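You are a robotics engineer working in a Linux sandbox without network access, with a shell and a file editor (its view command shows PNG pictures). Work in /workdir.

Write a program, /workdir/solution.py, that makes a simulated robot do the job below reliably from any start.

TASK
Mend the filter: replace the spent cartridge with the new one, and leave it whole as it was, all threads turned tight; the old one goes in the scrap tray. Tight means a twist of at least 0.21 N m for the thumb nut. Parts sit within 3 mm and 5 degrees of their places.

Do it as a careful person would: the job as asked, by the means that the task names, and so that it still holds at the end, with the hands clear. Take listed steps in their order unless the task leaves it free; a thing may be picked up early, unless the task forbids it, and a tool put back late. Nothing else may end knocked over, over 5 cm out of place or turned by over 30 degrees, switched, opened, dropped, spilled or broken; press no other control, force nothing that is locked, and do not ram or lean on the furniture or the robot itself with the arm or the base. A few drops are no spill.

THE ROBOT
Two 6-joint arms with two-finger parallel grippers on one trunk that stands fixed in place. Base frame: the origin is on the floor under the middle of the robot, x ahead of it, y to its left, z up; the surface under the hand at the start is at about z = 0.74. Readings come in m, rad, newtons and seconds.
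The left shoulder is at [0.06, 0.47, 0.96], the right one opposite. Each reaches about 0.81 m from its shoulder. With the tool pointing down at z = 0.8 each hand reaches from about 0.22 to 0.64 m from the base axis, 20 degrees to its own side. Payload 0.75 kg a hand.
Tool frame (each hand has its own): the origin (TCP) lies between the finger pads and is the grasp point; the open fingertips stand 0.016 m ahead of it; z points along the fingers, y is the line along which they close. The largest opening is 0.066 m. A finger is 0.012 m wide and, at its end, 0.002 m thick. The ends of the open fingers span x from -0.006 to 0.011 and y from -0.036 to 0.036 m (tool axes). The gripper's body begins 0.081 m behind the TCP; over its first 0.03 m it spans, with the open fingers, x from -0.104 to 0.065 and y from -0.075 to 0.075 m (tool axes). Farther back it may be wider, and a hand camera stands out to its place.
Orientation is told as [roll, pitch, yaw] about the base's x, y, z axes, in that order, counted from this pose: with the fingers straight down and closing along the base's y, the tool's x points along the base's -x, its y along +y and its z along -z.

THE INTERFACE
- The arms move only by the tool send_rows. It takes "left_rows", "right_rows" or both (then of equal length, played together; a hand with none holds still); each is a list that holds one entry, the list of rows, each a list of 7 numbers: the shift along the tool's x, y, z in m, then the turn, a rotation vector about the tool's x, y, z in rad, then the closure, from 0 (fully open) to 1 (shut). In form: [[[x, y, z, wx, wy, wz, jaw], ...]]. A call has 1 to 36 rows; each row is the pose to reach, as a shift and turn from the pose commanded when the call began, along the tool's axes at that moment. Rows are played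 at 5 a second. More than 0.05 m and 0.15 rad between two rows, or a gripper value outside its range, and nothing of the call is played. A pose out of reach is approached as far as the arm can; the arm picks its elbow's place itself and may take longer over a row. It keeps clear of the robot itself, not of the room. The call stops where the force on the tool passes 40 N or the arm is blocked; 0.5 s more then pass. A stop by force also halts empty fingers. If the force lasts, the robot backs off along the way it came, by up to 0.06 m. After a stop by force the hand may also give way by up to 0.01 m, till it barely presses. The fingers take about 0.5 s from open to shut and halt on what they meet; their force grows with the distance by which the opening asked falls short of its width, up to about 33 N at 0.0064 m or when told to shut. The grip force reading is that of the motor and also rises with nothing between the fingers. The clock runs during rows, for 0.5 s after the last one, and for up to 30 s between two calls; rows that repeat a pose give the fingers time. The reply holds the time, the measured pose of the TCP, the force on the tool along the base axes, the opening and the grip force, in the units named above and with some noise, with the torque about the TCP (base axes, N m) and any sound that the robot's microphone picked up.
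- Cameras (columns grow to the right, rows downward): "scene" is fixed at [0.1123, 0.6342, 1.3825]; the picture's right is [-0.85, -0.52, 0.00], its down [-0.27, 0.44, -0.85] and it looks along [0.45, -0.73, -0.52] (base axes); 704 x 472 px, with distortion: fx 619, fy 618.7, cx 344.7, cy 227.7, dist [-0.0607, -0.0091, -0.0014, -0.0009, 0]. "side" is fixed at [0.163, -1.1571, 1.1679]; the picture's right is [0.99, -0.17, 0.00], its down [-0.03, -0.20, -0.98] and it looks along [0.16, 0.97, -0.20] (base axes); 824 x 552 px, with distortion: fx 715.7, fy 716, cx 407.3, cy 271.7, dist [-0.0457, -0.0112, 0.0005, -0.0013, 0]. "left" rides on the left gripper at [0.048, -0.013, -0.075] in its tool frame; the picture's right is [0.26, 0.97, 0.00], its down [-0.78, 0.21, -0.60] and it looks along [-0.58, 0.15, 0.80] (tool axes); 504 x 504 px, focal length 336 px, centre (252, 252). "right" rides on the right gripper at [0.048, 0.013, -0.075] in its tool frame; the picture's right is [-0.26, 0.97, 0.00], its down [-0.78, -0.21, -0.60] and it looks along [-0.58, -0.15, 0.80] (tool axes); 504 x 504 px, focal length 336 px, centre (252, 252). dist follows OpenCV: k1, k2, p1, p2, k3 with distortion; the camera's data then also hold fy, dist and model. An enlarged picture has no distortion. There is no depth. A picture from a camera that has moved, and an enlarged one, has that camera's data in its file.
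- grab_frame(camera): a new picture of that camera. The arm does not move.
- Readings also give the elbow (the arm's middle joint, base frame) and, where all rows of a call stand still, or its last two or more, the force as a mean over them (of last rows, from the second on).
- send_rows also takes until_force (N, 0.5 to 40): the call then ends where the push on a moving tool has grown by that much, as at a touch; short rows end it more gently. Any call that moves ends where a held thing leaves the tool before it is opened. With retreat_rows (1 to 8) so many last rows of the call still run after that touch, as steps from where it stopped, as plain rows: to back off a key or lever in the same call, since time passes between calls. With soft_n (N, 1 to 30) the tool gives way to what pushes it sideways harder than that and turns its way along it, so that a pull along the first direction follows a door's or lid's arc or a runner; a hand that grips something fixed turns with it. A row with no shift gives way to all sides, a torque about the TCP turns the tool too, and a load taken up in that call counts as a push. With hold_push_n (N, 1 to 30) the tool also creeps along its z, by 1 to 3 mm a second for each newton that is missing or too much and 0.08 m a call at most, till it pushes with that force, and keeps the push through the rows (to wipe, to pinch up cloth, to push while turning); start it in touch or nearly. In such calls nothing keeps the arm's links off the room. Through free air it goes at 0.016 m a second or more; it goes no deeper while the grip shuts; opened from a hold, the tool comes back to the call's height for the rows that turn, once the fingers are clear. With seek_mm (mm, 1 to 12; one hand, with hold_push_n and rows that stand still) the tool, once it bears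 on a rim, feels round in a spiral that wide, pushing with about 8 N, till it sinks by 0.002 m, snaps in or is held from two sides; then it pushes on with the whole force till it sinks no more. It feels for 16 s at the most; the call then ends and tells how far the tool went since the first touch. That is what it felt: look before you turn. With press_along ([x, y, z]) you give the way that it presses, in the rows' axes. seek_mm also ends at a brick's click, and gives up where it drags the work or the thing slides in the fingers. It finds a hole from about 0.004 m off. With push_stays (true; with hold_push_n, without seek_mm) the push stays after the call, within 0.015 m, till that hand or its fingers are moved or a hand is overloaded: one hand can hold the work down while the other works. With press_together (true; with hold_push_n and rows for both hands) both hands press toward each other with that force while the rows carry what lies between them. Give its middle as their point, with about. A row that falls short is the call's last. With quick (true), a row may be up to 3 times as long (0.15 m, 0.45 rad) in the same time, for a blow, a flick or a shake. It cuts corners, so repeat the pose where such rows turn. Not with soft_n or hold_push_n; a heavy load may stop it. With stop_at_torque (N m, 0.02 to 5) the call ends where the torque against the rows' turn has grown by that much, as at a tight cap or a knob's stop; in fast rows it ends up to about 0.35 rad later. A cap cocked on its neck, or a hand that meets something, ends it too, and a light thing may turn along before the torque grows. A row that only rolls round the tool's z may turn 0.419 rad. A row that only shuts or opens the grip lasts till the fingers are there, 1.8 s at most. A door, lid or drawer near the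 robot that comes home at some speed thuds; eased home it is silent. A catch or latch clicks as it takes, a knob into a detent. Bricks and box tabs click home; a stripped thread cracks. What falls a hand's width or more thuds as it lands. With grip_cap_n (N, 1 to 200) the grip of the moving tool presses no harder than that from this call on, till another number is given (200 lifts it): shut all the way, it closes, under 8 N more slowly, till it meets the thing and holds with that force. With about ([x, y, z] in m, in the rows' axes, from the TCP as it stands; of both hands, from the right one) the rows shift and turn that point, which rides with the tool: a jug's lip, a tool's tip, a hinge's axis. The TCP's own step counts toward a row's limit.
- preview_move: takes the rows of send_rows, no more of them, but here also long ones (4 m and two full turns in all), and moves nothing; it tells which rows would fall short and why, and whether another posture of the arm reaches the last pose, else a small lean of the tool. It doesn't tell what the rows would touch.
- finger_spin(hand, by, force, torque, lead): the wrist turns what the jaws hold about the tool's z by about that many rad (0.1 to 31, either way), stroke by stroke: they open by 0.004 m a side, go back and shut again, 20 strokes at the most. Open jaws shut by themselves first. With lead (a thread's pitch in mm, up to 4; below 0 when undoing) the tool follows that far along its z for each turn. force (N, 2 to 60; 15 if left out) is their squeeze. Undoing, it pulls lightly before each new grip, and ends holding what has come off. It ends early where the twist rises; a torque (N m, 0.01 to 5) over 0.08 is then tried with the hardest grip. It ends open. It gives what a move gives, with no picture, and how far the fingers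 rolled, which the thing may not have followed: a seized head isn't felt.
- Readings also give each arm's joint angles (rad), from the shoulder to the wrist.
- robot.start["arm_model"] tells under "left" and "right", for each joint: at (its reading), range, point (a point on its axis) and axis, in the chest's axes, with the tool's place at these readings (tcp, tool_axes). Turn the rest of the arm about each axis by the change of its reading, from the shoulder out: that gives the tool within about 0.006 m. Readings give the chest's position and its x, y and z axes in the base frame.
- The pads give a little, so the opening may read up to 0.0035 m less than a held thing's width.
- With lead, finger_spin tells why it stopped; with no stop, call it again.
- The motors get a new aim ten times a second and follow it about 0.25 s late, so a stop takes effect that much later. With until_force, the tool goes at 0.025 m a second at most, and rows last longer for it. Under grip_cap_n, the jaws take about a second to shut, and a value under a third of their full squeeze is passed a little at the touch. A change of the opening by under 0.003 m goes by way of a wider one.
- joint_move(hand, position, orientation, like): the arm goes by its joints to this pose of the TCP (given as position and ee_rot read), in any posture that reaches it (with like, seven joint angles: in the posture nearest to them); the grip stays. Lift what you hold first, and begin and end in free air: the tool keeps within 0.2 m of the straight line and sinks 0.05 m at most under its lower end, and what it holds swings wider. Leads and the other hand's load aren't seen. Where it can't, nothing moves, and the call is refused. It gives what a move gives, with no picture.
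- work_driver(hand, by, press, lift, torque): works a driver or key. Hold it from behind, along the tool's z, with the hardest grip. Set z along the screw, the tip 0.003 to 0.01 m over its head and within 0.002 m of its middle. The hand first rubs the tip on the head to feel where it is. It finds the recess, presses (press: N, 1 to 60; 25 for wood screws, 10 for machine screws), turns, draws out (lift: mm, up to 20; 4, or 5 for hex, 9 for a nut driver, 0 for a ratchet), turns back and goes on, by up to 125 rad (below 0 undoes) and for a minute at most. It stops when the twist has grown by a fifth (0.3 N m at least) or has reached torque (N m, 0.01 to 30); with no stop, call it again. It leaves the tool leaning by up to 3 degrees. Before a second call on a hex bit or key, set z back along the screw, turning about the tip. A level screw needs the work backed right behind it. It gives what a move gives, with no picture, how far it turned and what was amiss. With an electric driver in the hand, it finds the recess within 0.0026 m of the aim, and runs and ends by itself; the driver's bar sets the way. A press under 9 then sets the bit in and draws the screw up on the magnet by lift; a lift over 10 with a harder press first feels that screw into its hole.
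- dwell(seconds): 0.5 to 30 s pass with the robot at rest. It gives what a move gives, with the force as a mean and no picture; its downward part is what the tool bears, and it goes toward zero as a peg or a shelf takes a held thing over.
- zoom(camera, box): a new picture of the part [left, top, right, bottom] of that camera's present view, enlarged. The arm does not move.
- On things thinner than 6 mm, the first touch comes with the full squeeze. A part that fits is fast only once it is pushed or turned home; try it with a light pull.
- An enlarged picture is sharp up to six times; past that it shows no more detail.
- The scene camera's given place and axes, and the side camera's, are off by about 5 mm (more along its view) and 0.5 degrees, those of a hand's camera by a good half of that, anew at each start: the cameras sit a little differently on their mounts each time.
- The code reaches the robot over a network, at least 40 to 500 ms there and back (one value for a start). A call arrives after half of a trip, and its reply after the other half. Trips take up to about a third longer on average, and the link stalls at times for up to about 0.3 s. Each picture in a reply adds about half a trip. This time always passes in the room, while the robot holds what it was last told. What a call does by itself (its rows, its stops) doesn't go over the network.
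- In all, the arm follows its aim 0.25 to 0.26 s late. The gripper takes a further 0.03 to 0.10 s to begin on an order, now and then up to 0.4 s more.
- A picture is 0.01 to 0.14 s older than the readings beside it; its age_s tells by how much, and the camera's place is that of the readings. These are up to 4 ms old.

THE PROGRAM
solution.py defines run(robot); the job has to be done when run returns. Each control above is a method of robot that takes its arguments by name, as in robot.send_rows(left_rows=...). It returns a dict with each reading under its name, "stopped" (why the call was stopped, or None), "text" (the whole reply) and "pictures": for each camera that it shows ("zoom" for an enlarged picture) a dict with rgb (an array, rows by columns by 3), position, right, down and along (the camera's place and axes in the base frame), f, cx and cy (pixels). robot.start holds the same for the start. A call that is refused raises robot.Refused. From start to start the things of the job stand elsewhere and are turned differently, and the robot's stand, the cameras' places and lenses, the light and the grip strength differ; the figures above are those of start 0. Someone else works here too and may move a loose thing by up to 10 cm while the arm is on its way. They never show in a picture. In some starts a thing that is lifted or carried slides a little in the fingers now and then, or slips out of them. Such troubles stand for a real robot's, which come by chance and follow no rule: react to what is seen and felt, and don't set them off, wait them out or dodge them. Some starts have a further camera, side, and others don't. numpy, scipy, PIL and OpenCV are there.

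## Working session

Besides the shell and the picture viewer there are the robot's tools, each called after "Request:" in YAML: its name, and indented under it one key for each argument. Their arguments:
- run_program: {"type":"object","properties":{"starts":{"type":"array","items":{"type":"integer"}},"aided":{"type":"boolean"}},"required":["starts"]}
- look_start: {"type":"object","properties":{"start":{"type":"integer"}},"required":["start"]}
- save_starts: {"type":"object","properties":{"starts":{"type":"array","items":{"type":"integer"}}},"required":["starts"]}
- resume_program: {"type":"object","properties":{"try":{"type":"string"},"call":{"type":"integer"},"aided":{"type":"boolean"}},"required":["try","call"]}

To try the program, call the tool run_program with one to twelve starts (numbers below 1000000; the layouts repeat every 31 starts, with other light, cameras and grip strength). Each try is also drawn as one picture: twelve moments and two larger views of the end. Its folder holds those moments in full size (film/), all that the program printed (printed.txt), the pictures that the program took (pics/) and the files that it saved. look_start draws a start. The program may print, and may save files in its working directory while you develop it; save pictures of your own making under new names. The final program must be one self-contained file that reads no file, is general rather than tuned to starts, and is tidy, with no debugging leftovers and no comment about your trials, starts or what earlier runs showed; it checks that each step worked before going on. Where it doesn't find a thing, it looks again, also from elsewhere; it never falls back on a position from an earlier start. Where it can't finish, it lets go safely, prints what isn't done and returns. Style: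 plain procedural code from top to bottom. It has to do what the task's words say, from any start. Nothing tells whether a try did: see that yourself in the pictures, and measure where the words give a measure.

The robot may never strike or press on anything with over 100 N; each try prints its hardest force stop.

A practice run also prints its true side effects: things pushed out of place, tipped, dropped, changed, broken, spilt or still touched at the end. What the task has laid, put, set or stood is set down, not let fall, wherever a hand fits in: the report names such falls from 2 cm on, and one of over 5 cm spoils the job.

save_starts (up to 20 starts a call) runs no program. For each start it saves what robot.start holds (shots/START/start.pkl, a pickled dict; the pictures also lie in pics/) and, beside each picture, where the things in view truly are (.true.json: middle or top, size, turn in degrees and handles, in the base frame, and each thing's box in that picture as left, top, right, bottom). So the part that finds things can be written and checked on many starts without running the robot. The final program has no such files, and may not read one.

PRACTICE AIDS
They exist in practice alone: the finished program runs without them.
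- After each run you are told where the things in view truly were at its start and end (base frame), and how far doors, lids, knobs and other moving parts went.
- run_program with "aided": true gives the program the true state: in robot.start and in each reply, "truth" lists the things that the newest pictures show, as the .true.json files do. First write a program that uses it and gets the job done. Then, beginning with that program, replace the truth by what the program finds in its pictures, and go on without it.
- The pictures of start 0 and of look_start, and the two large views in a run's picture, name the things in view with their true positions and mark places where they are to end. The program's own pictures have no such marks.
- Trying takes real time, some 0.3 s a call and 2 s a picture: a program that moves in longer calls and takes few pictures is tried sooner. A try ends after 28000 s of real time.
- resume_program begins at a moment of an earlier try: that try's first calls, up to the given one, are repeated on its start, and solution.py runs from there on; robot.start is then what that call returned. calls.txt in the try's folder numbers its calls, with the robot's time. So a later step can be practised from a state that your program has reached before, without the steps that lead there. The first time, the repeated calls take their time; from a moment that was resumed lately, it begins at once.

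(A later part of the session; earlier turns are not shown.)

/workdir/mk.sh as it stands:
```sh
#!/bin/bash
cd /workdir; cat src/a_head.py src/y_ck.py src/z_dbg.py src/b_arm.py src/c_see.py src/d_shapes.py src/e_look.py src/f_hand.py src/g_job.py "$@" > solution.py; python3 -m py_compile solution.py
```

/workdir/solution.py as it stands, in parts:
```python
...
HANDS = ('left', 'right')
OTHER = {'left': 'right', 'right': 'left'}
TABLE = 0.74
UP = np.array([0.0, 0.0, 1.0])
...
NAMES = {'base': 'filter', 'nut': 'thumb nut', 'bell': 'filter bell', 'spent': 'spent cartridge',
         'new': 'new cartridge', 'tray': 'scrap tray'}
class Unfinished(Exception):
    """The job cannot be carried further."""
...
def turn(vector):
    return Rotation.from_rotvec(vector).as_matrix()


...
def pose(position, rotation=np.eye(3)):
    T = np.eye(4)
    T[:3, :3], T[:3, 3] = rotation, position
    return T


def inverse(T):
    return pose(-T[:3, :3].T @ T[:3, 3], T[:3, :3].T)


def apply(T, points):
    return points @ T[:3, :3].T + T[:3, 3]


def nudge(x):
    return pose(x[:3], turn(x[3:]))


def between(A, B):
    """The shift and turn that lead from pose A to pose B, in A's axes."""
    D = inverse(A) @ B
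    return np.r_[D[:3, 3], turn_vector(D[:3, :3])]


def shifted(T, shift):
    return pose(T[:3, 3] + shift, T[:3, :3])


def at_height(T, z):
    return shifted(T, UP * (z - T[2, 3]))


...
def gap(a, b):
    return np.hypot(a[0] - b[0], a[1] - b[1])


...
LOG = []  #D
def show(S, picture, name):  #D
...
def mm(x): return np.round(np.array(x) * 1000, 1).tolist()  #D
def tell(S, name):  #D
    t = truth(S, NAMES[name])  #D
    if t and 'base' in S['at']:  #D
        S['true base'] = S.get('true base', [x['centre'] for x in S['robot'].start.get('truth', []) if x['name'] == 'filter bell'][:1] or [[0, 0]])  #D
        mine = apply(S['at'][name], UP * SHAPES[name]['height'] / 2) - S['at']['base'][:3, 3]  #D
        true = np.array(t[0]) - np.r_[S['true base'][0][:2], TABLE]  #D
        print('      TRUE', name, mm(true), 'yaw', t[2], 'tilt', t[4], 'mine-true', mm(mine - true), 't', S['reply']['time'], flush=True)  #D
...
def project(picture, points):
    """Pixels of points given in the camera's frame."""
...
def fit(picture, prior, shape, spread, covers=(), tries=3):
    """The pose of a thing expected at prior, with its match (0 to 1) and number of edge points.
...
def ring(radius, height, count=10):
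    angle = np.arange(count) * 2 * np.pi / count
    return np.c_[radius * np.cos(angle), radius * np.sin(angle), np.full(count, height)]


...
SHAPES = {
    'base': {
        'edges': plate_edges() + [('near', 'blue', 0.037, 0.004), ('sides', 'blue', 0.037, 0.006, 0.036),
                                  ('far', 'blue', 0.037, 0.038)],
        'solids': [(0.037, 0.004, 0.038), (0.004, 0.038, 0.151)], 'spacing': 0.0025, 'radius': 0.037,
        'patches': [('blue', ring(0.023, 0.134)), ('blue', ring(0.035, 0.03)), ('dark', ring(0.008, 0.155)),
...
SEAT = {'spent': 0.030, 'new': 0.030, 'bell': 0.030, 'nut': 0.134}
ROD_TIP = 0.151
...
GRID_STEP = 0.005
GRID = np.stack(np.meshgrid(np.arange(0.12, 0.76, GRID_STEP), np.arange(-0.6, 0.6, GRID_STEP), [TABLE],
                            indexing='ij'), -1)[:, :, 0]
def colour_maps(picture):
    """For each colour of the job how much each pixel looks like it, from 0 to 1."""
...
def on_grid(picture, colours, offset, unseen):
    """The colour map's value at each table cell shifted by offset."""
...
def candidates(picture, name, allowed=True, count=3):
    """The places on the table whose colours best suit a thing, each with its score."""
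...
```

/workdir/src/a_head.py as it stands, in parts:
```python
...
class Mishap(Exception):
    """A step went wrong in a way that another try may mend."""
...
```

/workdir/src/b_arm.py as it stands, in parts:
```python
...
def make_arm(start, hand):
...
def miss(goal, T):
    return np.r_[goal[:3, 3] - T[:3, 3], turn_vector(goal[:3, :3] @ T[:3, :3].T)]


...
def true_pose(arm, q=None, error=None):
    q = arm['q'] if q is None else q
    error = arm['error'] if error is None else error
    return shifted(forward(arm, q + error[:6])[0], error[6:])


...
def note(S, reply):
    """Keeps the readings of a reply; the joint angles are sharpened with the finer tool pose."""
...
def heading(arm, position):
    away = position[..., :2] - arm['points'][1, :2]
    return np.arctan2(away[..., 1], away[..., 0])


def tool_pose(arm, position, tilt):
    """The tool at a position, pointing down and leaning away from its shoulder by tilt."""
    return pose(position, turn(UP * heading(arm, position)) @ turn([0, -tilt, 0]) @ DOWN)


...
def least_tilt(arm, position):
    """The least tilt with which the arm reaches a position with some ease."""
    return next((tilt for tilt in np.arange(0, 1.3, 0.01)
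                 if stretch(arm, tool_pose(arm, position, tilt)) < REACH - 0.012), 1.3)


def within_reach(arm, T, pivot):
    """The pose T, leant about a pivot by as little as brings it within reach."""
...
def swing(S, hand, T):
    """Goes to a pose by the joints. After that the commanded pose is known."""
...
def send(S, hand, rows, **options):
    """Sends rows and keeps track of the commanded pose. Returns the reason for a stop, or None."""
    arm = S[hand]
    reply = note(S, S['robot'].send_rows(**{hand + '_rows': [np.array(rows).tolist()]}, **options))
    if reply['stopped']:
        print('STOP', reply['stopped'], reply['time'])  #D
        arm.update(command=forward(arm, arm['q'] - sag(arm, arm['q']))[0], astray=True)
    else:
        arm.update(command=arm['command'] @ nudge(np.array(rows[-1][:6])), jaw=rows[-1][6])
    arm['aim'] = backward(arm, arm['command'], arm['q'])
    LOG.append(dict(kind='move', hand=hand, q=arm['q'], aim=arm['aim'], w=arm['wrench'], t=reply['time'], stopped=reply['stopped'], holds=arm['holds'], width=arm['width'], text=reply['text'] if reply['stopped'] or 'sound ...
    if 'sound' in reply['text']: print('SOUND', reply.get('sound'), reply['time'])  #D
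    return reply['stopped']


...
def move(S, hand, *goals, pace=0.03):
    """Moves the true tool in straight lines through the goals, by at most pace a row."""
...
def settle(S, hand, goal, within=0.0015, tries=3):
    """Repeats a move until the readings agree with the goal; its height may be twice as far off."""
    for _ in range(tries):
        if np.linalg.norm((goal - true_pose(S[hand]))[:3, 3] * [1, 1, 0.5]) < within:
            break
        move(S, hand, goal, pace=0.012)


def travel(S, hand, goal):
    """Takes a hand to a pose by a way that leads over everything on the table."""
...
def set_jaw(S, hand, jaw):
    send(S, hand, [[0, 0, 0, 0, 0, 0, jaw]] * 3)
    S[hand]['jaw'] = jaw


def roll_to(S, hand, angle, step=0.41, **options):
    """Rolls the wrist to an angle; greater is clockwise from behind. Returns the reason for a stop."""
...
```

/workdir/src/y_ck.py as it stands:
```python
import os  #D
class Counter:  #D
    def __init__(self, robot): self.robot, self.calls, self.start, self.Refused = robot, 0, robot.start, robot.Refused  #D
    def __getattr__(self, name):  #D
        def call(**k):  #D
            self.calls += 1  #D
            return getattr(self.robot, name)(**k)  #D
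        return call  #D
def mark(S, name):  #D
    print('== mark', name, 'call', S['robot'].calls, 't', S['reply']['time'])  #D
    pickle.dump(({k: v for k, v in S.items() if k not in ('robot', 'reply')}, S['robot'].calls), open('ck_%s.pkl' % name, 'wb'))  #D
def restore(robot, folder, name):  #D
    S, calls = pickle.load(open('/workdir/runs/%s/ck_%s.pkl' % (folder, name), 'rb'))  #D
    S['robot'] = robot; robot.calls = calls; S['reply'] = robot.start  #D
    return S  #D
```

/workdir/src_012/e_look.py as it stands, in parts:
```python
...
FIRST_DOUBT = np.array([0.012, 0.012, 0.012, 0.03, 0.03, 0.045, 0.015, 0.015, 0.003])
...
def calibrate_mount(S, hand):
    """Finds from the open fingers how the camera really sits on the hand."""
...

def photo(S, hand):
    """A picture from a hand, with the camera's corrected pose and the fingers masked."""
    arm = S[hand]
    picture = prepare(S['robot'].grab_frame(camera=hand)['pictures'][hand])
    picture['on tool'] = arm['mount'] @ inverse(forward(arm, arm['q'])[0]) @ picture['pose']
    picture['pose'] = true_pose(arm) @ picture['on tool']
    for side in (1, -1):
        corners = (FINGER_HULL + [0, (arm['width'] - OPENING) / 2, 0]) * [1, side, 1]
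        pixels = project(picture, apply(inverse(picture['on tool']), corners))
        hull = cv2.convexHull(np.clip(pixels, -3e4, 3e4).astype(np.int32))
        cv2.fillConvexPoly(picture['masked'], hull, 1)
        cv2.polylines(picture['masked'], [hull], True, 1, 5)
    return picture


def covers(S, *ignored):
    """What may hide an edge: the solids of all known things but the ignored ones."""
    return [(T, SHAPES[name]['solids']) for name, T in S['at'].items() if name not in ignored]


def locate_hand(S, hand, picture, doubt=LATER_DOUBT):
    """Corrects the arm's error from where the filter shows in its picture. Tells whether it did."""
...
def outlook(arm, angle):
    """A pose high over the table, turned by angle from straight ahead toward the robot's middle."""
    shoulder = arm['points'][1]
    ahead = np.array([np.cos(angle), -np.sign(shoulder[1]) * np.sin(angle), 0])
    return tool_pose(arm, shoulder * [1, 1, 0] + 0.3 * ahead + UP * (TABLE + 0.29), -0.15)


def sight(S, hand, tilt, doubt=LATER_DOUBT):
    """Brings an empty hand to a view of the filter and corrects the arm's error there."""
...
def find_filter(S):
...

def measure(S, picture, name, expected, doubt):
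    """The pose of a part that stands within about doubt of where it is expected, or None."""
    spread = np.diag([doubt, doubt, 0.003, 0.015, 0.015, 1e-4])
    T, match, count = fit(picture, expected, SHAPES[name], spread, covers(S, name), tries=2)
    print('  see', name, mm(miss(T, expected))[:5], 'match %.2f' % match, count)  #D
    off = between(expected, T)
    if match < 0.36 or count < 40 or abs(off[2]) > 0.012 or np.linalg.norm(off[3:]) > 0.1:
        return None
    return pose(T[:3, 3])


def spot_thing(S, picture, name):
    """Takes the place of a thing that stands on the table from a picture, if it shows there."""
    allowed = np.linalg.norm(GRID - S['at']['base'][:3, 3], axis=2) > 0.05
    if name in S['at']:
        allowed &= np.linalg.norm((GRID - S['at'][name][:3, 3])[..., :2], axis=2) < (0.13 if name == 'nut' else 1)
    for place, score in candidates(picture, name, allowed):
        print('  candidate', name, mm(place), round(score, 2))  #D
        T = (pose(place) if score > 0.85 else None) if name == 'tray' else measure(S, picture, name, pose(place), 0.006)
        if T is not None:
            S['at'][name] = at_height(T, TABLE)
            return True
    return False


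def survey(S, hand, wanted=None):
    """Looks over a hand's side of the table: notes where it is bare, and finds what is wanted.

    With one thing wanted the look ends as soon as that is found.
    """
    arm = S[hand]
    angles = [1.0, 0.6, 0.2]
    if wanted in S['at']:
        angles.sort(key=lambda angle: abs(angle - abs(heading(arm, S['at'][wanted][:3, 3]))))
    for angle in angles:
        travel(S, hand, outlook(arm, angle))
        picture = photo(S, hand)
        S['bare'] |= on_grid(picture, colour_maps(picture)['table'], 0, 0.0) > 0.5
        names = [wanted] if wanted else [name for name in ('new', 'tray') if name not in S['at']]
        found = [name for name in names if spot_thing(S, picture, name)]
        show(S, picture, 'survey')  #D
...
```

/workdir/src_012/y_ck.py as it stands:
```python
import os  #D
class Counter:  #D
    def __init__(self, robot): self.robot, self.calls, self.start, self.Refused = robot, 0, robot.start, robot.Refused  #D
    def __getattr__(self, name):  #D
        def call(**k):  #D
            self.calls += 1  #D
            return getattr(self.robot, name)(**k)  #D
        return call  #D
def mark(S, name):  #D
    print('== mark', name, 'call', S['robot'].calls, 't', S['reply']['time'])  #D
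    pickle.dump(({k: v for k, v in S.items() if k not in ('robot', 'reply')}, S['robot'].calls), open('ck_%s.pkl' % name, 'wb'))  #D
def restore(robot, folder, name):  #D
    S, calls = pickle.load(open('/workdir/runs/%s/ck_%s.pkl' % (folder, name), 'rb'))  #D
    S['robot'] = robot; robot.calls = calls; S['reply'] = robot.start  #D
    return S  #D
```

```bash
cd /workdir && python3 - <<'EOF'
def sub(path, old, new, count=1):
    s=open(path).read()
    assert old in s, (path, old)
    open(path,'w').write(s.replace(old,new,count))
E='src/e_look.py'
sub(E, '''def photo(S, hand):''', '''def mask(picture, corners):
    """Rules out what lies behind the hull of some points, given in the camera's frame."""
    hull = cv2.convexHull(np.clip(project(picture, corners), -3e4, 3e4).astype(np.int32))
    cv2.fillConvexPoly(picture['masked'], hull, 1)
    cv2.polylines(picture['masked'], [hull], True, 1, 5)


def photo(S, hand):''')
sub(E, '''        pixels = project(picture, apply(inverse(picture['on tool']), corners))
        hull = cv2.convexHull(np.clip(pixels, -3e4, 3e4).astype(np.int32))
        cv2.fillConvexPoly(picture['masked'], hull, 1)
        cv2.polylines(picture['masked'], [hull], True, 1, 5)
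    return picture
''', '''        mask(picture, apply(inverse(picture['on tool']), corners))
    return picture


def mask_load(S, hand, picture):
    """The picture with the part that the hand holds, if any, masked too."""
    name = S[hand]['holds']
    if name:
        corners = np.vstack([ring(SHAPES[name]['radius'] + 0.003, z, 16) for z in (0, SHAPES[name]['height'])])
        mask(picture, apply(inverse(picture['pose']) @ S['at'][name], corners))
    return picture
''')
s=open(E).read()
i=s.index('def measure(')
s=s[:i]+'''def measure(S, picture, name, expected, doubt):
    """The pose of a part that stands within about doubt of where it is expected, and its match."""
    spread = np.diag([doubt, doubt, 0.003, 0.015, 0.015, 1e-4])
    T, match, count = fit(picture, expected, SHAPES[name], spread, covers(S, name), tries=2)
    print('  see', name, mm(miss(T, expected))[:5], 'match %.2f' % match, count)  #D
    off = between(expected, T)
    if match < 0.36 or count < 40 or abs(off[2]) > 0.012 or np.linalg.norm(off[3:]) > 0.1:
        return None, 0.0
    return pose(T[:3, 3]), match


def spot_thing(S, pictures, name):
    """Takes the place of a thing that stands on the table from the picture that shows it best."""
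    allowed = np.linalg.norm(GRID - S['at']['base'][:3, 3], axis=2) > 0.05
    if name == 'nut':
        allowed &= np.linalg.norm((GRID - S['at'][name][:3, 3])[..., :2], axis=2) < 0.13
    finds = []
    for picture in pictures:
        for place, score in candidates(picture, name, allowed):
            print('  candidate', name, mm(place), round(score, 2))  #D
            if name == 'tray':
                finds += [(score, pose(place))] * int(score > 0.8)
            else:
                T, match = measure(S, picture, name, pose(place), 0.006)
                finds += [(match * score, T)] * int(match > 0.47)
    if finds:
        S['at'][name] = at_height(max(finds, key=lambda found: found[0])[1], TABLE)
    return bool(finds)


def survey(S, hand, angles=(1.0, 0.6, 0.2)):
    """Looks over a hand's side of the table and notes where it is bare. Returns the pictures."""
    pictures = []
    for angle in angles:
        travel(S, hand, outlook(S[hand], angle))
        pictures.append(mask_load(S, hand, photo(S, hand)))
        show(S, pictures[-1], 'survey')  #D
    S[hand]['bare'] = np.any([on_grid(p, colour_maps(p)['table'], 0, 0.0) > 0.5 for p in pictures], 0)
    return pictures


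def find(S, hand, name):
    """Finds a thing on the table anew, with this hand's camera or else with the other's."""
    for angles in ((1.0, 0.6, 0.2), (0.0, 0.4, 0.8, 1.2)):
        if spot_thing(S, survey(S, hand, angles), name):
            return
        park(S, hand)
        found = spot_thing(S, survey(S, OTHER[hand], angles), name)
        park(S, OTHER[hand])
        if found:
            return
    raise Unfinished('the %s was not found' % NAMES[name])


def park(S, hand):
    travel(S, hand, outlook(S[hand], 0.5))


def free_spot(S, hand, needs):
    """A bare place within the hand's reach that keeps the needed distances from other things."""
    arm, foot = S[hand], S['at']['base'][:3, 3]
    bare = cv2.morphologyEx(arm['bare'].astype(np.uint8), cv2.MORPH_CLOSE, np.ones((3, 3), np.uint8))
    room = cv2.distanceTransform(bare, cv2.DIST_L2, 5) * GRID_STEP
    span = np.linalg.norm(GRID[..., :2] - arm['points'][1, :2], axis=2)
    margins = [1.5 * (room - 0.065), span - 0.28, 3 * (0.56 - span)]
    margins += [np.linalg.norm((GRID - S['at'][name][:3, 3])[..., :2], axis=2) - need for name, need in needs.items()]
    score = np.minimum(np.min(margins, 0), 0.015) - 0.05 * np.linalg.norm(GRID - foot, axis=2)
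    best = np.unravel_index(score.argmax(), score.shape)
    print('spot', mm(GRID[best] - foot), 'margins', mm([m[best] for m in margins])); LOG.append(dict(kind='bare', hand=hand, bare=arm['bare'].copy(), spot=GRID[best], needs=needs, things={k: v.copy() for k, v in S['at'].items()}))  #D
    if room[best] < 0.04:
        raise Unfinished('there is no free place on the table')
    return GRID[best]


def ground_is(picture, place, colour, radius):
    """Whether all that a picture shows of the ground round a place has the colour."""
    shares = on_grid(picture, colour_maps(picture)[colour], 0, -1.0)
    shares = shares[(np.linalg.norm((GRID - place)[..., :2], axis=2) < radius) & (shares >= 0)]
    print('  ground', colour, len(shares), round(float(shares.mean()), 2) if len(shares) else None)  #D
    return np.sum(shares < 0.5) <= 3 + 0.1 * len(shares)


'''
open(E,'w').write(s)
EOF
cat > src/f_hand.py <<'EOF'
# ---------------------------------------------------------------- handling

PAD_AHEAD = 0.007       # from the TCP to the middle of the pads
CARRY = 0.167           # height of a carried part's foot over the table
# For each part the heights of its foot at which it has to slip over something on its way down.
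LEDGES = {'new': (ROD_TIP, 0.040), 'bell': (0.124, 0.054, 0.038), 'nut': (ROD_TIP,)}


def grasp_pose(arm, name, foot, tilt):
    T = tool_pose(arm, foot + UP * SHAPES[name]['pad'], tilt) @ pose([0, 0, -PAD_AHEAD])
    return within_reach(arm, T, foot + UP * SHAPES[name]['pad'])


def holding(arm, foot):
    """The tool's pose that has the held part upright, as far as the arm reaches, on a given foot."""
    T = pose(foot) @ inverse(arm['grip'])
    for _ in range(2):
        yaw = heading(arm, T[:3, 3]) - np.arctan2(-T[0, 1], T[1, 1])
        T = pose(foot, turn(UP * yaw)) @ pose(-foot) @ T
    return within_reach(arm, T, foot)


def best_hand(S, name, *places):
    """The hand that carries a part between the places with the least tilt, and that tilt."""
    top = UP * (CARRY + SHAPES[name]['pad'] + PAD_AHEAD)
    tilts = {hand: max(least_tilt(S[hand], np.r_[place[:2], TABLE] + top) for place in places) for hand in HANDS}
    hand = min(HANDS, key=lambda h: (S[h]['holds'] != name, tilts[h], gap(S[h]['points'][1], places[0])))
    return hand, max(tilts[hand], 0.15)


def has_hold(arm, name):
    return -0.006 < arm['width'] - 2 * SHAPES[name]['radius'] < 0.003


def take_hold(S, hand, name, foot):
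    """Notes that the shut fingers hold a part, which they have centred between them."""
    arm = S[hand]
    tool = true_pose(arm)
    across = tool[:3, 1]
    foot = foot - across * (across @ (foot + UP * SHAPES[name]['pad'] - tool[:3, 3]))
    S['at'][name] = pose(foot, turn(UP * np.arctan2(-across[0], across[1])))
    arm['grip'], arm['holds'] = inverse(tool) @ S['at'][name], name
    S['mounted'].pop(name, None)


def check_grip(S, hand):
    """Makes sure that the part is still held, and measures how it now sits in the fingers."""
    arm = S[hand]
    name = arm['holds']
    if not has_hold(arm, name):
        raise Mishap('the %s has left the fingers' % NAMES[name])
    picture = photo(S, hand)
    spread = np.diag([0.002, 0.0007, 0.003, 0.015, 0.04, 1e-4])
    spread[:2, 3:5] = SHAPES[name]['pad'] * np.array([[0, -spread[4, 4]], [spread[3, 3], 0]])
    for widen in (1, 3):
        T, match, count = fit(picture, S['at'][name], SHAPES[name], spread * widen, tries=2)
        print('  grip', name, mm(between(S['at'][name], T))[:5], 'match %.2f' % match, count, 'w %.4f' % arm['width'])  #D
        if match > 0.36:
            arm['grip'], S['at'][name] = inverse(true_pose(arm)) @ T, T
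            break
    show(S, picture, 'grip'); tell(S, name)  #D
    return picture


def close_in(S, hand, name, tilt):
    """Brings the open fingers round a part, looking at each stage. Tells whether it was there."""
    arm = S[hand]
    for away, doubt in ((0.03, 0.008), (0.03, 0.004), (0.0, 0.002)):
        foot = S['at'][name][:3, 3]
        goal = shifted(grasp_pose(arm, name, foot, tilt) @ pose([0, 0, -away]), UP * away)
        if doubt > 0.005:
            travel(S, hand, goal)
        elif away and gap(goal[:3, 3], true_pose(arm)[:3, 3]) < 0.003:
            continue
        else:
            settle(S, hand, goal, 0.002, 2)
        picture = photo(S, hand)
        seen, _ = measure(S, picture, name, S['at'][name], doubt)
        show(S, picture, name)  #D
        if seen is None:
            return False
        S['at'][name] = seen
    settle(S, hand, grasp_pose(arm, name, S['at'][name][:3, 3], tilt), 0.002, 2)
    return True


def pick(S, hand, name, tilt):
    """Takes a part and lifts it straight up to the carrying height."""
    arm = S[hand]
    if arm['holds'] == name:
        return
    sight(S, hand, tilt)
    if not close_in(S, hand, name, tilt):
        S['lost'] = name
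        raise Mishap('the %s is not where it was' % NAMES[name])
    foot = S['at'][name][:3, 3]
    set_jaw(S, hand, 1.0)
    if not has_hold(arm, name):
        S['lost'] = name
        raise Mishap('the fingers missed the %s' % NAMES[name])
    take_hold(S, hand, name, foot)
    tell(S, name)  #D
    carry(S, hand, foot, pace=0.015)


def carry(S, hand, place, pace=0.02):
    """Carries the held part to above a place. Returns the picture taken there."""
    move(S, hand, holding(S[hand], np.r_[place[:2], TABLE + CARRY]), pace=pace)
    return check_grip(S, hand)


def let_go(S, hand):
    """Opens the fingers and draws them off the part. Returns where that then stands."""
    arm = S[hand]
    name, arm['holds'] = arm['holds'], None
    S['lost'], S['at'][name] = name, pose(S['at'][name][:3, 3])
    set_jaw(S, hand, 0.0)
    move(S, hand, shifted(true_pose(arm) @ pose([0, 0, -0.025]), UP * 0.03), pace=0.015)
    picture = photo(S, hand)
    seen, _ = measure(S, picture, name, S['at'][name], 0.004)
    show(S, picture, 'left ' + name); tell(S, name)  #D
    if seen is None:
        raise Mishap('the %s does not stand where it was put' % NAMES[name])
    S['lost'], S['at'][name] = None, seen
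    return seen[:3, 3]


def set_down(S, hand, place, colour):
    """Stands the held part on a place, if the ground there still has its colour."""
    arm = S[hand]
    if not ground_is(mask_load(S, hand, carry(S, hand, place)), place, colour, 0.04):
        raise Mishap('the place for the %s has changed' % NAMES[arm['holds']])
    move(S, hand, holding(arm, place + UP * 0.025), pace=0.02)
    check_grip(S, hand)
    move(S, hand, holding(arm, place - UP * 0.002), pace=0.006)
    print('  down', mm(S['at'][arm['holds']][:3, 3] - place), np.round(arm['wrench'], 2))  #D
    let_go(S, hand)


def lower_past(S, hand, ledge):
    """Lowers the held part along the rod from just over a ledge to well below it.

    Where it comes down on the ledge instead, it is lifted and tried a little to the side.
    """
    arm, axis = S[hand], S['at']['base'][:3, 3]
    name = arm['holds']
    for aside in [np.zeros(3)] * 2 + list(ring(0.0018, 0.0, 5)) + list(ring(0.0034, 0.0, 8)):
        move(S, hand, holding(arm, axis + aside + UP * (ledge + 0.007)), pace=0.012)
        check_grip(S, hand)
        settle(S, hand, holding(arm, axis + aside + UP * (ledge + 0.007)))
        move(S, hand, holding(arm, axis + aside + UP * (ledge - 0.012)), pace=0.004)
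        print('  past', name, ledge, mm(S['at'][name][:3, 3] - axis), np.round(arm['wrench'], 2)); tell(S, name)  #D
        if S['at'][name][2, 3] - TABLE < ledge - 0.005:
            return
    raise Mishap('the %s does not go on' % NAMES[name])


def put_on(S, hand):
    """Takes the held part down the rod as far as it goes."""
    carry(S, hand, S['at']['base'][:3, 3])
    for ledge in LEDGES[S[hand]['holds']]:
        lower_past(S, hand, ledge)


def mount(S, name):
    S['mounted'][name] = SEAT[name]
    S['at'][name] = shifted(S['at']['base'], UP * SEAT[name])


def seat(S, hand):
    """Presses the held part home, lets go and makes sure that it sits at its height."""
    arm, axis = S[hand], S['at']['base'][:3, 3]
    name = arm['holds']
    move(S, hand, holding(arm, axis + UP * (SEAT[name] - 0.008)), pace=0.004)
    print('  seat', name, mm(S['at'][name][:3, 3] - axis), np.round(arm['wrench'], 2))  #D
    move(S, hand, holding(arm, axis + UP * SEAT[name]), pace=0.004)
    foot = let_go(S, hand)
    print('  seated', name, mm(foot - axis))  #D
    if foot[2] - TABLE - SEAT[name] > 0.005:
        raise Mishap('the %s is not home' % NAMES[name])
    mount(S, name)


# ---------------------------------------------------------------- the thumb nut

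STROKE = 2.75           # the wrist rolls from this angle on one side to the same on the other
THREAD_TOP = 0.1415     # height of the nut's foot where it leaves the thread
RISE = 0.00125 * STROKE / np.pi     # of the nut in one stroke
TIGHT = 0.21


def turning_pose(S, hand, height):
    """The tool's pose round the nut with its foot at a height, the wrist's axis along the rod."""
    return grasp_pose(S[hand], 'nut', S['at']['base'][:3, 3] + UP * (height + 0.002), 0.0)


def reach_for_nut(S, hand):
    """Sets the open fingers round the nut on the rod."""
    travel(S, hand, turning_pose(S, hand, SEAT['nut'] + 0.035))
    for height in (SEAT['nut'] + 0.035, SEAT['nut'] + 0.003):
        settle(S, hand, turning_pose(S, hand, height), 0.002)
        locate_hand(S, hand, photo(S, hand))


def regrip(S, hand, angle, height=None):
    """Opens, rolls the wrist to an angle, centres the fingers on the nut at a height and shuts."""
    arm = S[hand]
    set_jaw(S, hand, 0.3)
    roll_to(S, hand, angle)
    if height:
        goal = turning_pose(S, hand, height)
        settle(S, hand, goal @ nudge(between(goal, true_pose(arm)) * [0, 0, 0, 0, 0, 1]), 0.0017)
    set_jaw(S, hand, 1.0)
    if not has_hold(arm, 'nut'):
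        S['lost'] = 'nut'
        raise Mishap('the fingers missed the thumb nut')


def comes_off(S, hand):
    """Pulls lightly at the nut and tells whether it follows."""
    start = true_pose(S[hand])
    for rise in (0.007, 0.014):
        move(S, hand, shifted(start, UP * rise), pace=0.004)
        print('  pull', rise, mm(true_pose(S[hand])[:3, 3] - start[:3, 3]), np.round(S[hand]['wrench'], 2)); tell(S, 'nut')  #D
        if true_pose(S[hand])[2, 3] - start[2, 3] < rise - 0.0045:
            move(S, hand, start, pace=0.004)
            return False
    return True


def unscrew(S, hand):
    """Undoes the nut and lifts it off the rod."""
    arm, axis, height = S[hand], S['at']['base'][:3, 3], SEAT['nut']
    reach_for_nut(S, hand)
    for stroke in range(14):
        regrip(S, hand, STROKE, min(height, THREAD_TOP))
        stopped = roll_to(S, hand, -STROKE)
        print('  undo', stroke, mm(true_pose(arm)[:3, 3] - axis), 'w %.4f' % arm['width'], np.round(arm['wrench'], 2)); tell(S, 'nut')  #D
        if stopped:
            raise Mishap(stopped)
        height += RISE
        if height > THREAD_TOP:
            before = true_pose(arm)[2, 3]
            if comes_off(S, hand):
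                break
    else:
        raise Unfinished('the thumb nut does not come off')
    take_hold(S, hand, 'nut', axis + UP * (THREAD_TOP + true_pose(arm)[2, 3] - before))
    move(S, hand, shifted(true_pose(arm), UP * 0.012), pace=0.006)
    roll_to(S, hand, 0.0)
    check_grip(S, hand)


def twist(arm):
    """The torque with which the wrist turns clockwise."""
    return -arm['wrench'][3:] @ arm['read'][:3, 2]


def tighten(S, hand, friction):
    """Turns the nut on in small steps. Returns the greatest twist felt, less the wrist's friction."""
    arm, greatest = S[hand], 0.0
    if arm['spin'] * arm['aim'][5] > 1.2:
        regrip(S, hand, 0.0)
    for _ in range(32):
        send(S, hand, [[0, 0, 0, 0, 0, 0.045, 1.0]] * 3)
        print('  tight q7 %.3f' % arm['q'][5], 'w %.4f' % arm['width'], 'twist %.3f' % twist(arm)); tell(S, 'nut')  #D
        greatest = max(greatest, twist(arm) - friction)
        if greatest > TIGHT + 0.13:
            break
    return greatest


def screw(S, hand):
    """Runs the held nut down the thread and tightens it. Returns the twist that it then stands."""
    arm, axis, height = S[hand], S['at']['base'][:3, 3], THREAD_TOP
    arm['holds'], S['lost'], running = None, 'nut', []
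    for stroke in range(14):
        if stroke:
            regrip(S, hand, -STROKE, max(height, SEAT['nut']))
            move(S, hand, shifted(true_pose(arm), -UP * 0.002), pace=0.004)
        stopped = roll_to(S, hand, STROKE, 0.2, stop_at_torque=0.12)
        print('  on', stroke, mm(true_pose(arm)[:3, 3] - axis), 'q7 %.2f' % arm['q'][5], 'w %.4f' % arm['width'], 'twist %.3f' % twist(arm), np.round(arm['wrench'], 2)); tell(S, 'nut')  #D
        height -= RISE
        if stopped or twist(arm) > 0.17:
            reached = tighten(S, hand, np.clip(np.median(running or [0.05]), 0.03, 0.1))
            if reached > TIGHT + 0.04:
                return reached
        else:
            running.append(twist(arm))
    raise Mishap('the thumb nut does not turn tight')


EOF
cat > src/g_job.py <<'EOF'
# ---------------------------------------------------------------- the job

def prepare_arms(S):
    start = S['robot'].start
    for hand in HANDS:
        S[hand] = make_arm(start, hand)
    note(S, start)
    for hand in HANDS:
        swing(S, hand, outlook(S[hand], 0.5))
        calibrate_mount(S, hand)


def take_turn(S, hand):
    """Gets the other hand out of the way."""
    if S['working'] == OTHER[hand]:
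        park(S, OTHER[hand])
    S['working'] = hand


def look_round(S):
    find_filter(S)
    first, pictures = best_hand(S, 'nut', S['at']['base'][:3, 3])[0], []
    for hand in (OTHER[first], first):
        take_turn(S, hand)
        sight(S, hand, 0.05, FIRST_DOUBT)
        calibrate_mount(S, hand)
        locate_hand(S, hand, photo(S, hand))
        print(mm(S[hand]['error']))  #D
        pictures += survey(S, hand)
    for name in ('new', 'tray'):
        if not spot_thing(S, pictures, name):
            find(S, first, name)
    print({k: mm(T[:3, 3]) for k, T in S['at'].items()})  #D


def remove_nut(S):
    hand = best_hand(S, 'nut', S['at']['base'][:3, 3])[0]
    take_turn(S, hand)
    if 'nut' in S['mounted']:
        unscrew(S, hand)
    pick(S, hand, 'nut', 0.0)
    spot_thing(S, survey(S, hand), 'new')
    set_down(S, hand, free_spot(S, hand, {'base': 0.16, 'new': 0.15, 'tray': 0.16}), 'table')


def remove_bell(S):
    foot = S['at']['bell'][:3, 3]
    hand = best_hand(S, 'bell', foot)[0]
    take_turn(S, hand)
    spot_thing(S, survey(S, hand), 'new')
    place = free_spot(S, hand, {'base': 0.13, 'new': 0.12, 'tray': 0.14, 'nut': 0.085})
    pick(S, hand, 'bell', best_hand(S, 'bell', foot, place)[1])
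    set_down(S, hand, place, 'table')


def scrap_spent(S):
    hand, tilt = best_hand(S, 'spent', S['at']['spent'][:3, 3], S['at']['tray'][:3, 3])
    take_turn(S, hand)
    find(S, hand, 'tray')
    pick(S, hand, 'spent', tilt)
    set_down(S, hand, S['at']['tray'][:3, 3] + UP * 0.004, 'red')


def fit_part(S, name):
    hand, tilt = best_hand(S, name, S['at']['base'][:3, 3], S['at'][name][:3, 3])
    take_turn(S, hand)
    pick(S, hand, name, tilt)
    put_on(S, hand)
    seat(S, hand)


def fit_cartridge(S):
    fit_part(S, 'new')


def fit_bell(S):
    fit_part(S, 'bell')


def fit_nut(S):
    hand = best_hand(S, 'nut', S['at']['base'][:3, 3])[0]
    take_turn(S, hand)
    if 'nut' in S['mounted']:
        unscrew(S, hand)
    pick(S, hand, 'nut', 0.0)
    put_on(S, hand)
    mark(S, 'nut_on')  #D
    reached = screw(S, hand)
    mount(S, 'nut')
    take_hold(S, hand, 'nut', S['at']['nut'][:3, 3])
    foot = let_go(S, hand)
    print('  seated nut', mm(foot - S['at']['base'][:3, 3]))  #D
    mount(S, 'nut')
    if foot[2] - TABLE - SEAT['nut'] > 0.005:
        raise Mishap('the thumb nut has jammed above the bell')
    print('The thumb nut was tightened with %.2f N m.' % reached)


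def recover(S):
    """After a mishap: gets the working hand into free air and looks for a part that is lost."""
    hand = S['working']
    arm = S[hand]
    show(S, photo(S, hand), 'mishap'); print('   truth', [(t['name'], t.get('centre'), t.get('tilt')) for t in S['reply'].get('truth', []) if t['name'] in NAMES.values()])  #D
    if arm['holds'] and has_hold(arm, arm['holds']):
        carry(S, hand, S['at'][arm['holds']][:3, 3], pace=0.012)
        if arm['astray']:
            travel(S, hand, at_height(true_pose(arm), true_pose(arm)[2, 3] + 0.03))
        return
    S['lost'], arm['holds'] = arm['holds'] or S['lost'], None
    set_jaw(S, hand, 0.0)
    if S['lost']:
        name = S['lost']
        S['mounted'].pop(name, None)
        sight(S, hand, 0.15)
        picture = photo(S, hand)
        seen, _ = measure(S, picture, name, shifted(S['at']['base'], UP * (SEAT[name] + 0.003)), 0.003)
        show(S, picture, 'on rod?'); print('   truth', [(t['name'], t.get('centre'), t.get('tilt')) for t in S['reply'].get('truth', []) if t['name'] in NAMES.values()])  #D
        if seen is None or gap(seen[:3, 3], S['at']['base'][:3, 3]) > 0.012:
            find(S, hand, name)
        else:
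            mount(S, name)
        S['lost'] = None


def attempt(S, step):
    """Carries out a step, and after a mishap takes it up again from the state that it finds."""
    for tries in range(6):
        try:
            if tries:
                recover(S)
            return step(S)
        except Mishap as mishap:
            print('Trying again:', mishap)
    raise Unfinished('it kept going wrong')


def clear_hands(S):
    """Stands a part that is still held on the table, and draws both hands back."""
    for hand in sorted(HANDS, key=lambda h: h != S['working']):
        try:
            if S[hand]['holds']:
                recover(S)
                survey(S, hand)
                set_down(S, hand, free_spot(S, hand, {'base': 0.13}), 'table')
            set_jaw(S, hand, 0.0)
            park(S, hand)
        except (Mishap, Unfinished, S['robot'].Refused) as trouble:
            print('The %s hand could not be cleared: %s.' % (hand, trouble))


STEPS = [(look_round, 'find the things'), (remove_nut, 'take the thumb nut off'),
         (remove_bell, 'take the bell off'), (scrap_spent, 'put the spent cartridge in the scrap tray'),
         (fit_cartridge, 'fit the new cartridge'), (fit_bell, 'put the bell on'),
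         (fit_nut, 'screw the thumb nut tight')]


def run(robot):
    robot = Counter(robot)  #D
    S = {'robot': robot, 'at': {}, 'working': None, 'lost': None,
         'mounted': {name: SEAT[name] for name in ('spent', 'bell', 'nut')}}
    prepare_arms(S)
    for number, (step, _) in enumerate(STEPS):
        try:
            attempt(S, step)
            mark(S, 'step%d' % number)  #D
        except (Unfinished, robot.Refused) as trouble:
            print('Stopped: %s. Not done: %s.' % (trouble, ', '.join(words for _, words in STEPS[number:])))
            break
    clear_hands(S)
run_ = run  #D
def run(robot):  #D
    try: run_(robot)  #D
    finally: pickle.dump(LOG, open('log.pkl', 'wb'))  #D
EOF
python3 - <<'EOF'
p='/workdir/src/y_ck.py'
s=open(p).read()
s=s.replace("""            return getattr(self.robot, name)(**k)  #D
""","""            r = getattr(self.robot, name)(**k)  #D
            for t in r.get('truth', []):  #D
                if t['name'] in ('new cartridge', 'scrap tray', 'filter bell', 'thumb nut', 'spent cartridge', 'leaflet'):  #D
                    LOG.append(dict(kind='truth', t=r['time'], call=self.calls, name=t['name'], centre=t['centre'], tilt=t.get('tilt'), yaw=t.get('yaw')))  #D
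            return r  #D
""")
open(p,'w').write(s)
p='/workdir/src/b_arm.py'
s=open(p).read()
s=s.replace("holds=arm['holds'], width","holds=arm['holds'], tcp=true_pose(arm), call=S['robot'].calls, width")
open(p,'w').write(s)
EOF
./mk.sh && python3 -m pyflakes solution.py 2>/dev/null | head; grep -n "S\['bare'\]\|sweep\|roll(" solution.py
```

```text
(no output)
```

```bash
cd /workdir && python3 - <<'EOF'
def sub(path, old, new, count=1):
    s=open(path).read()
    assert old in s, (path, old)
    open(path,'w').write(s.replace(old,new,count))
sub('src/b_arm.py', "    if arm['astray']:\n        move(S, hand, at_height(here", "    if arm['astray'] or abs(arm['aim'][5]) > 1.0:\n        move(S, hand, at_height(here")
sub('src/y_ck.py', "import os  #D\n", """import os, builtins  #D
def print(*a, **k):  #D
    with open('dbg.txt', 'a') as f: builtins.print(*a, file=f)  #D
    if str(a[0]).startswith(('Trying', 'Stopped', 'The ', 'SOUND')): builtins.print(*[str(x)[:110] for x in a])  #D
""")
EOF
./mk.sh
```

```text
(no output)
```

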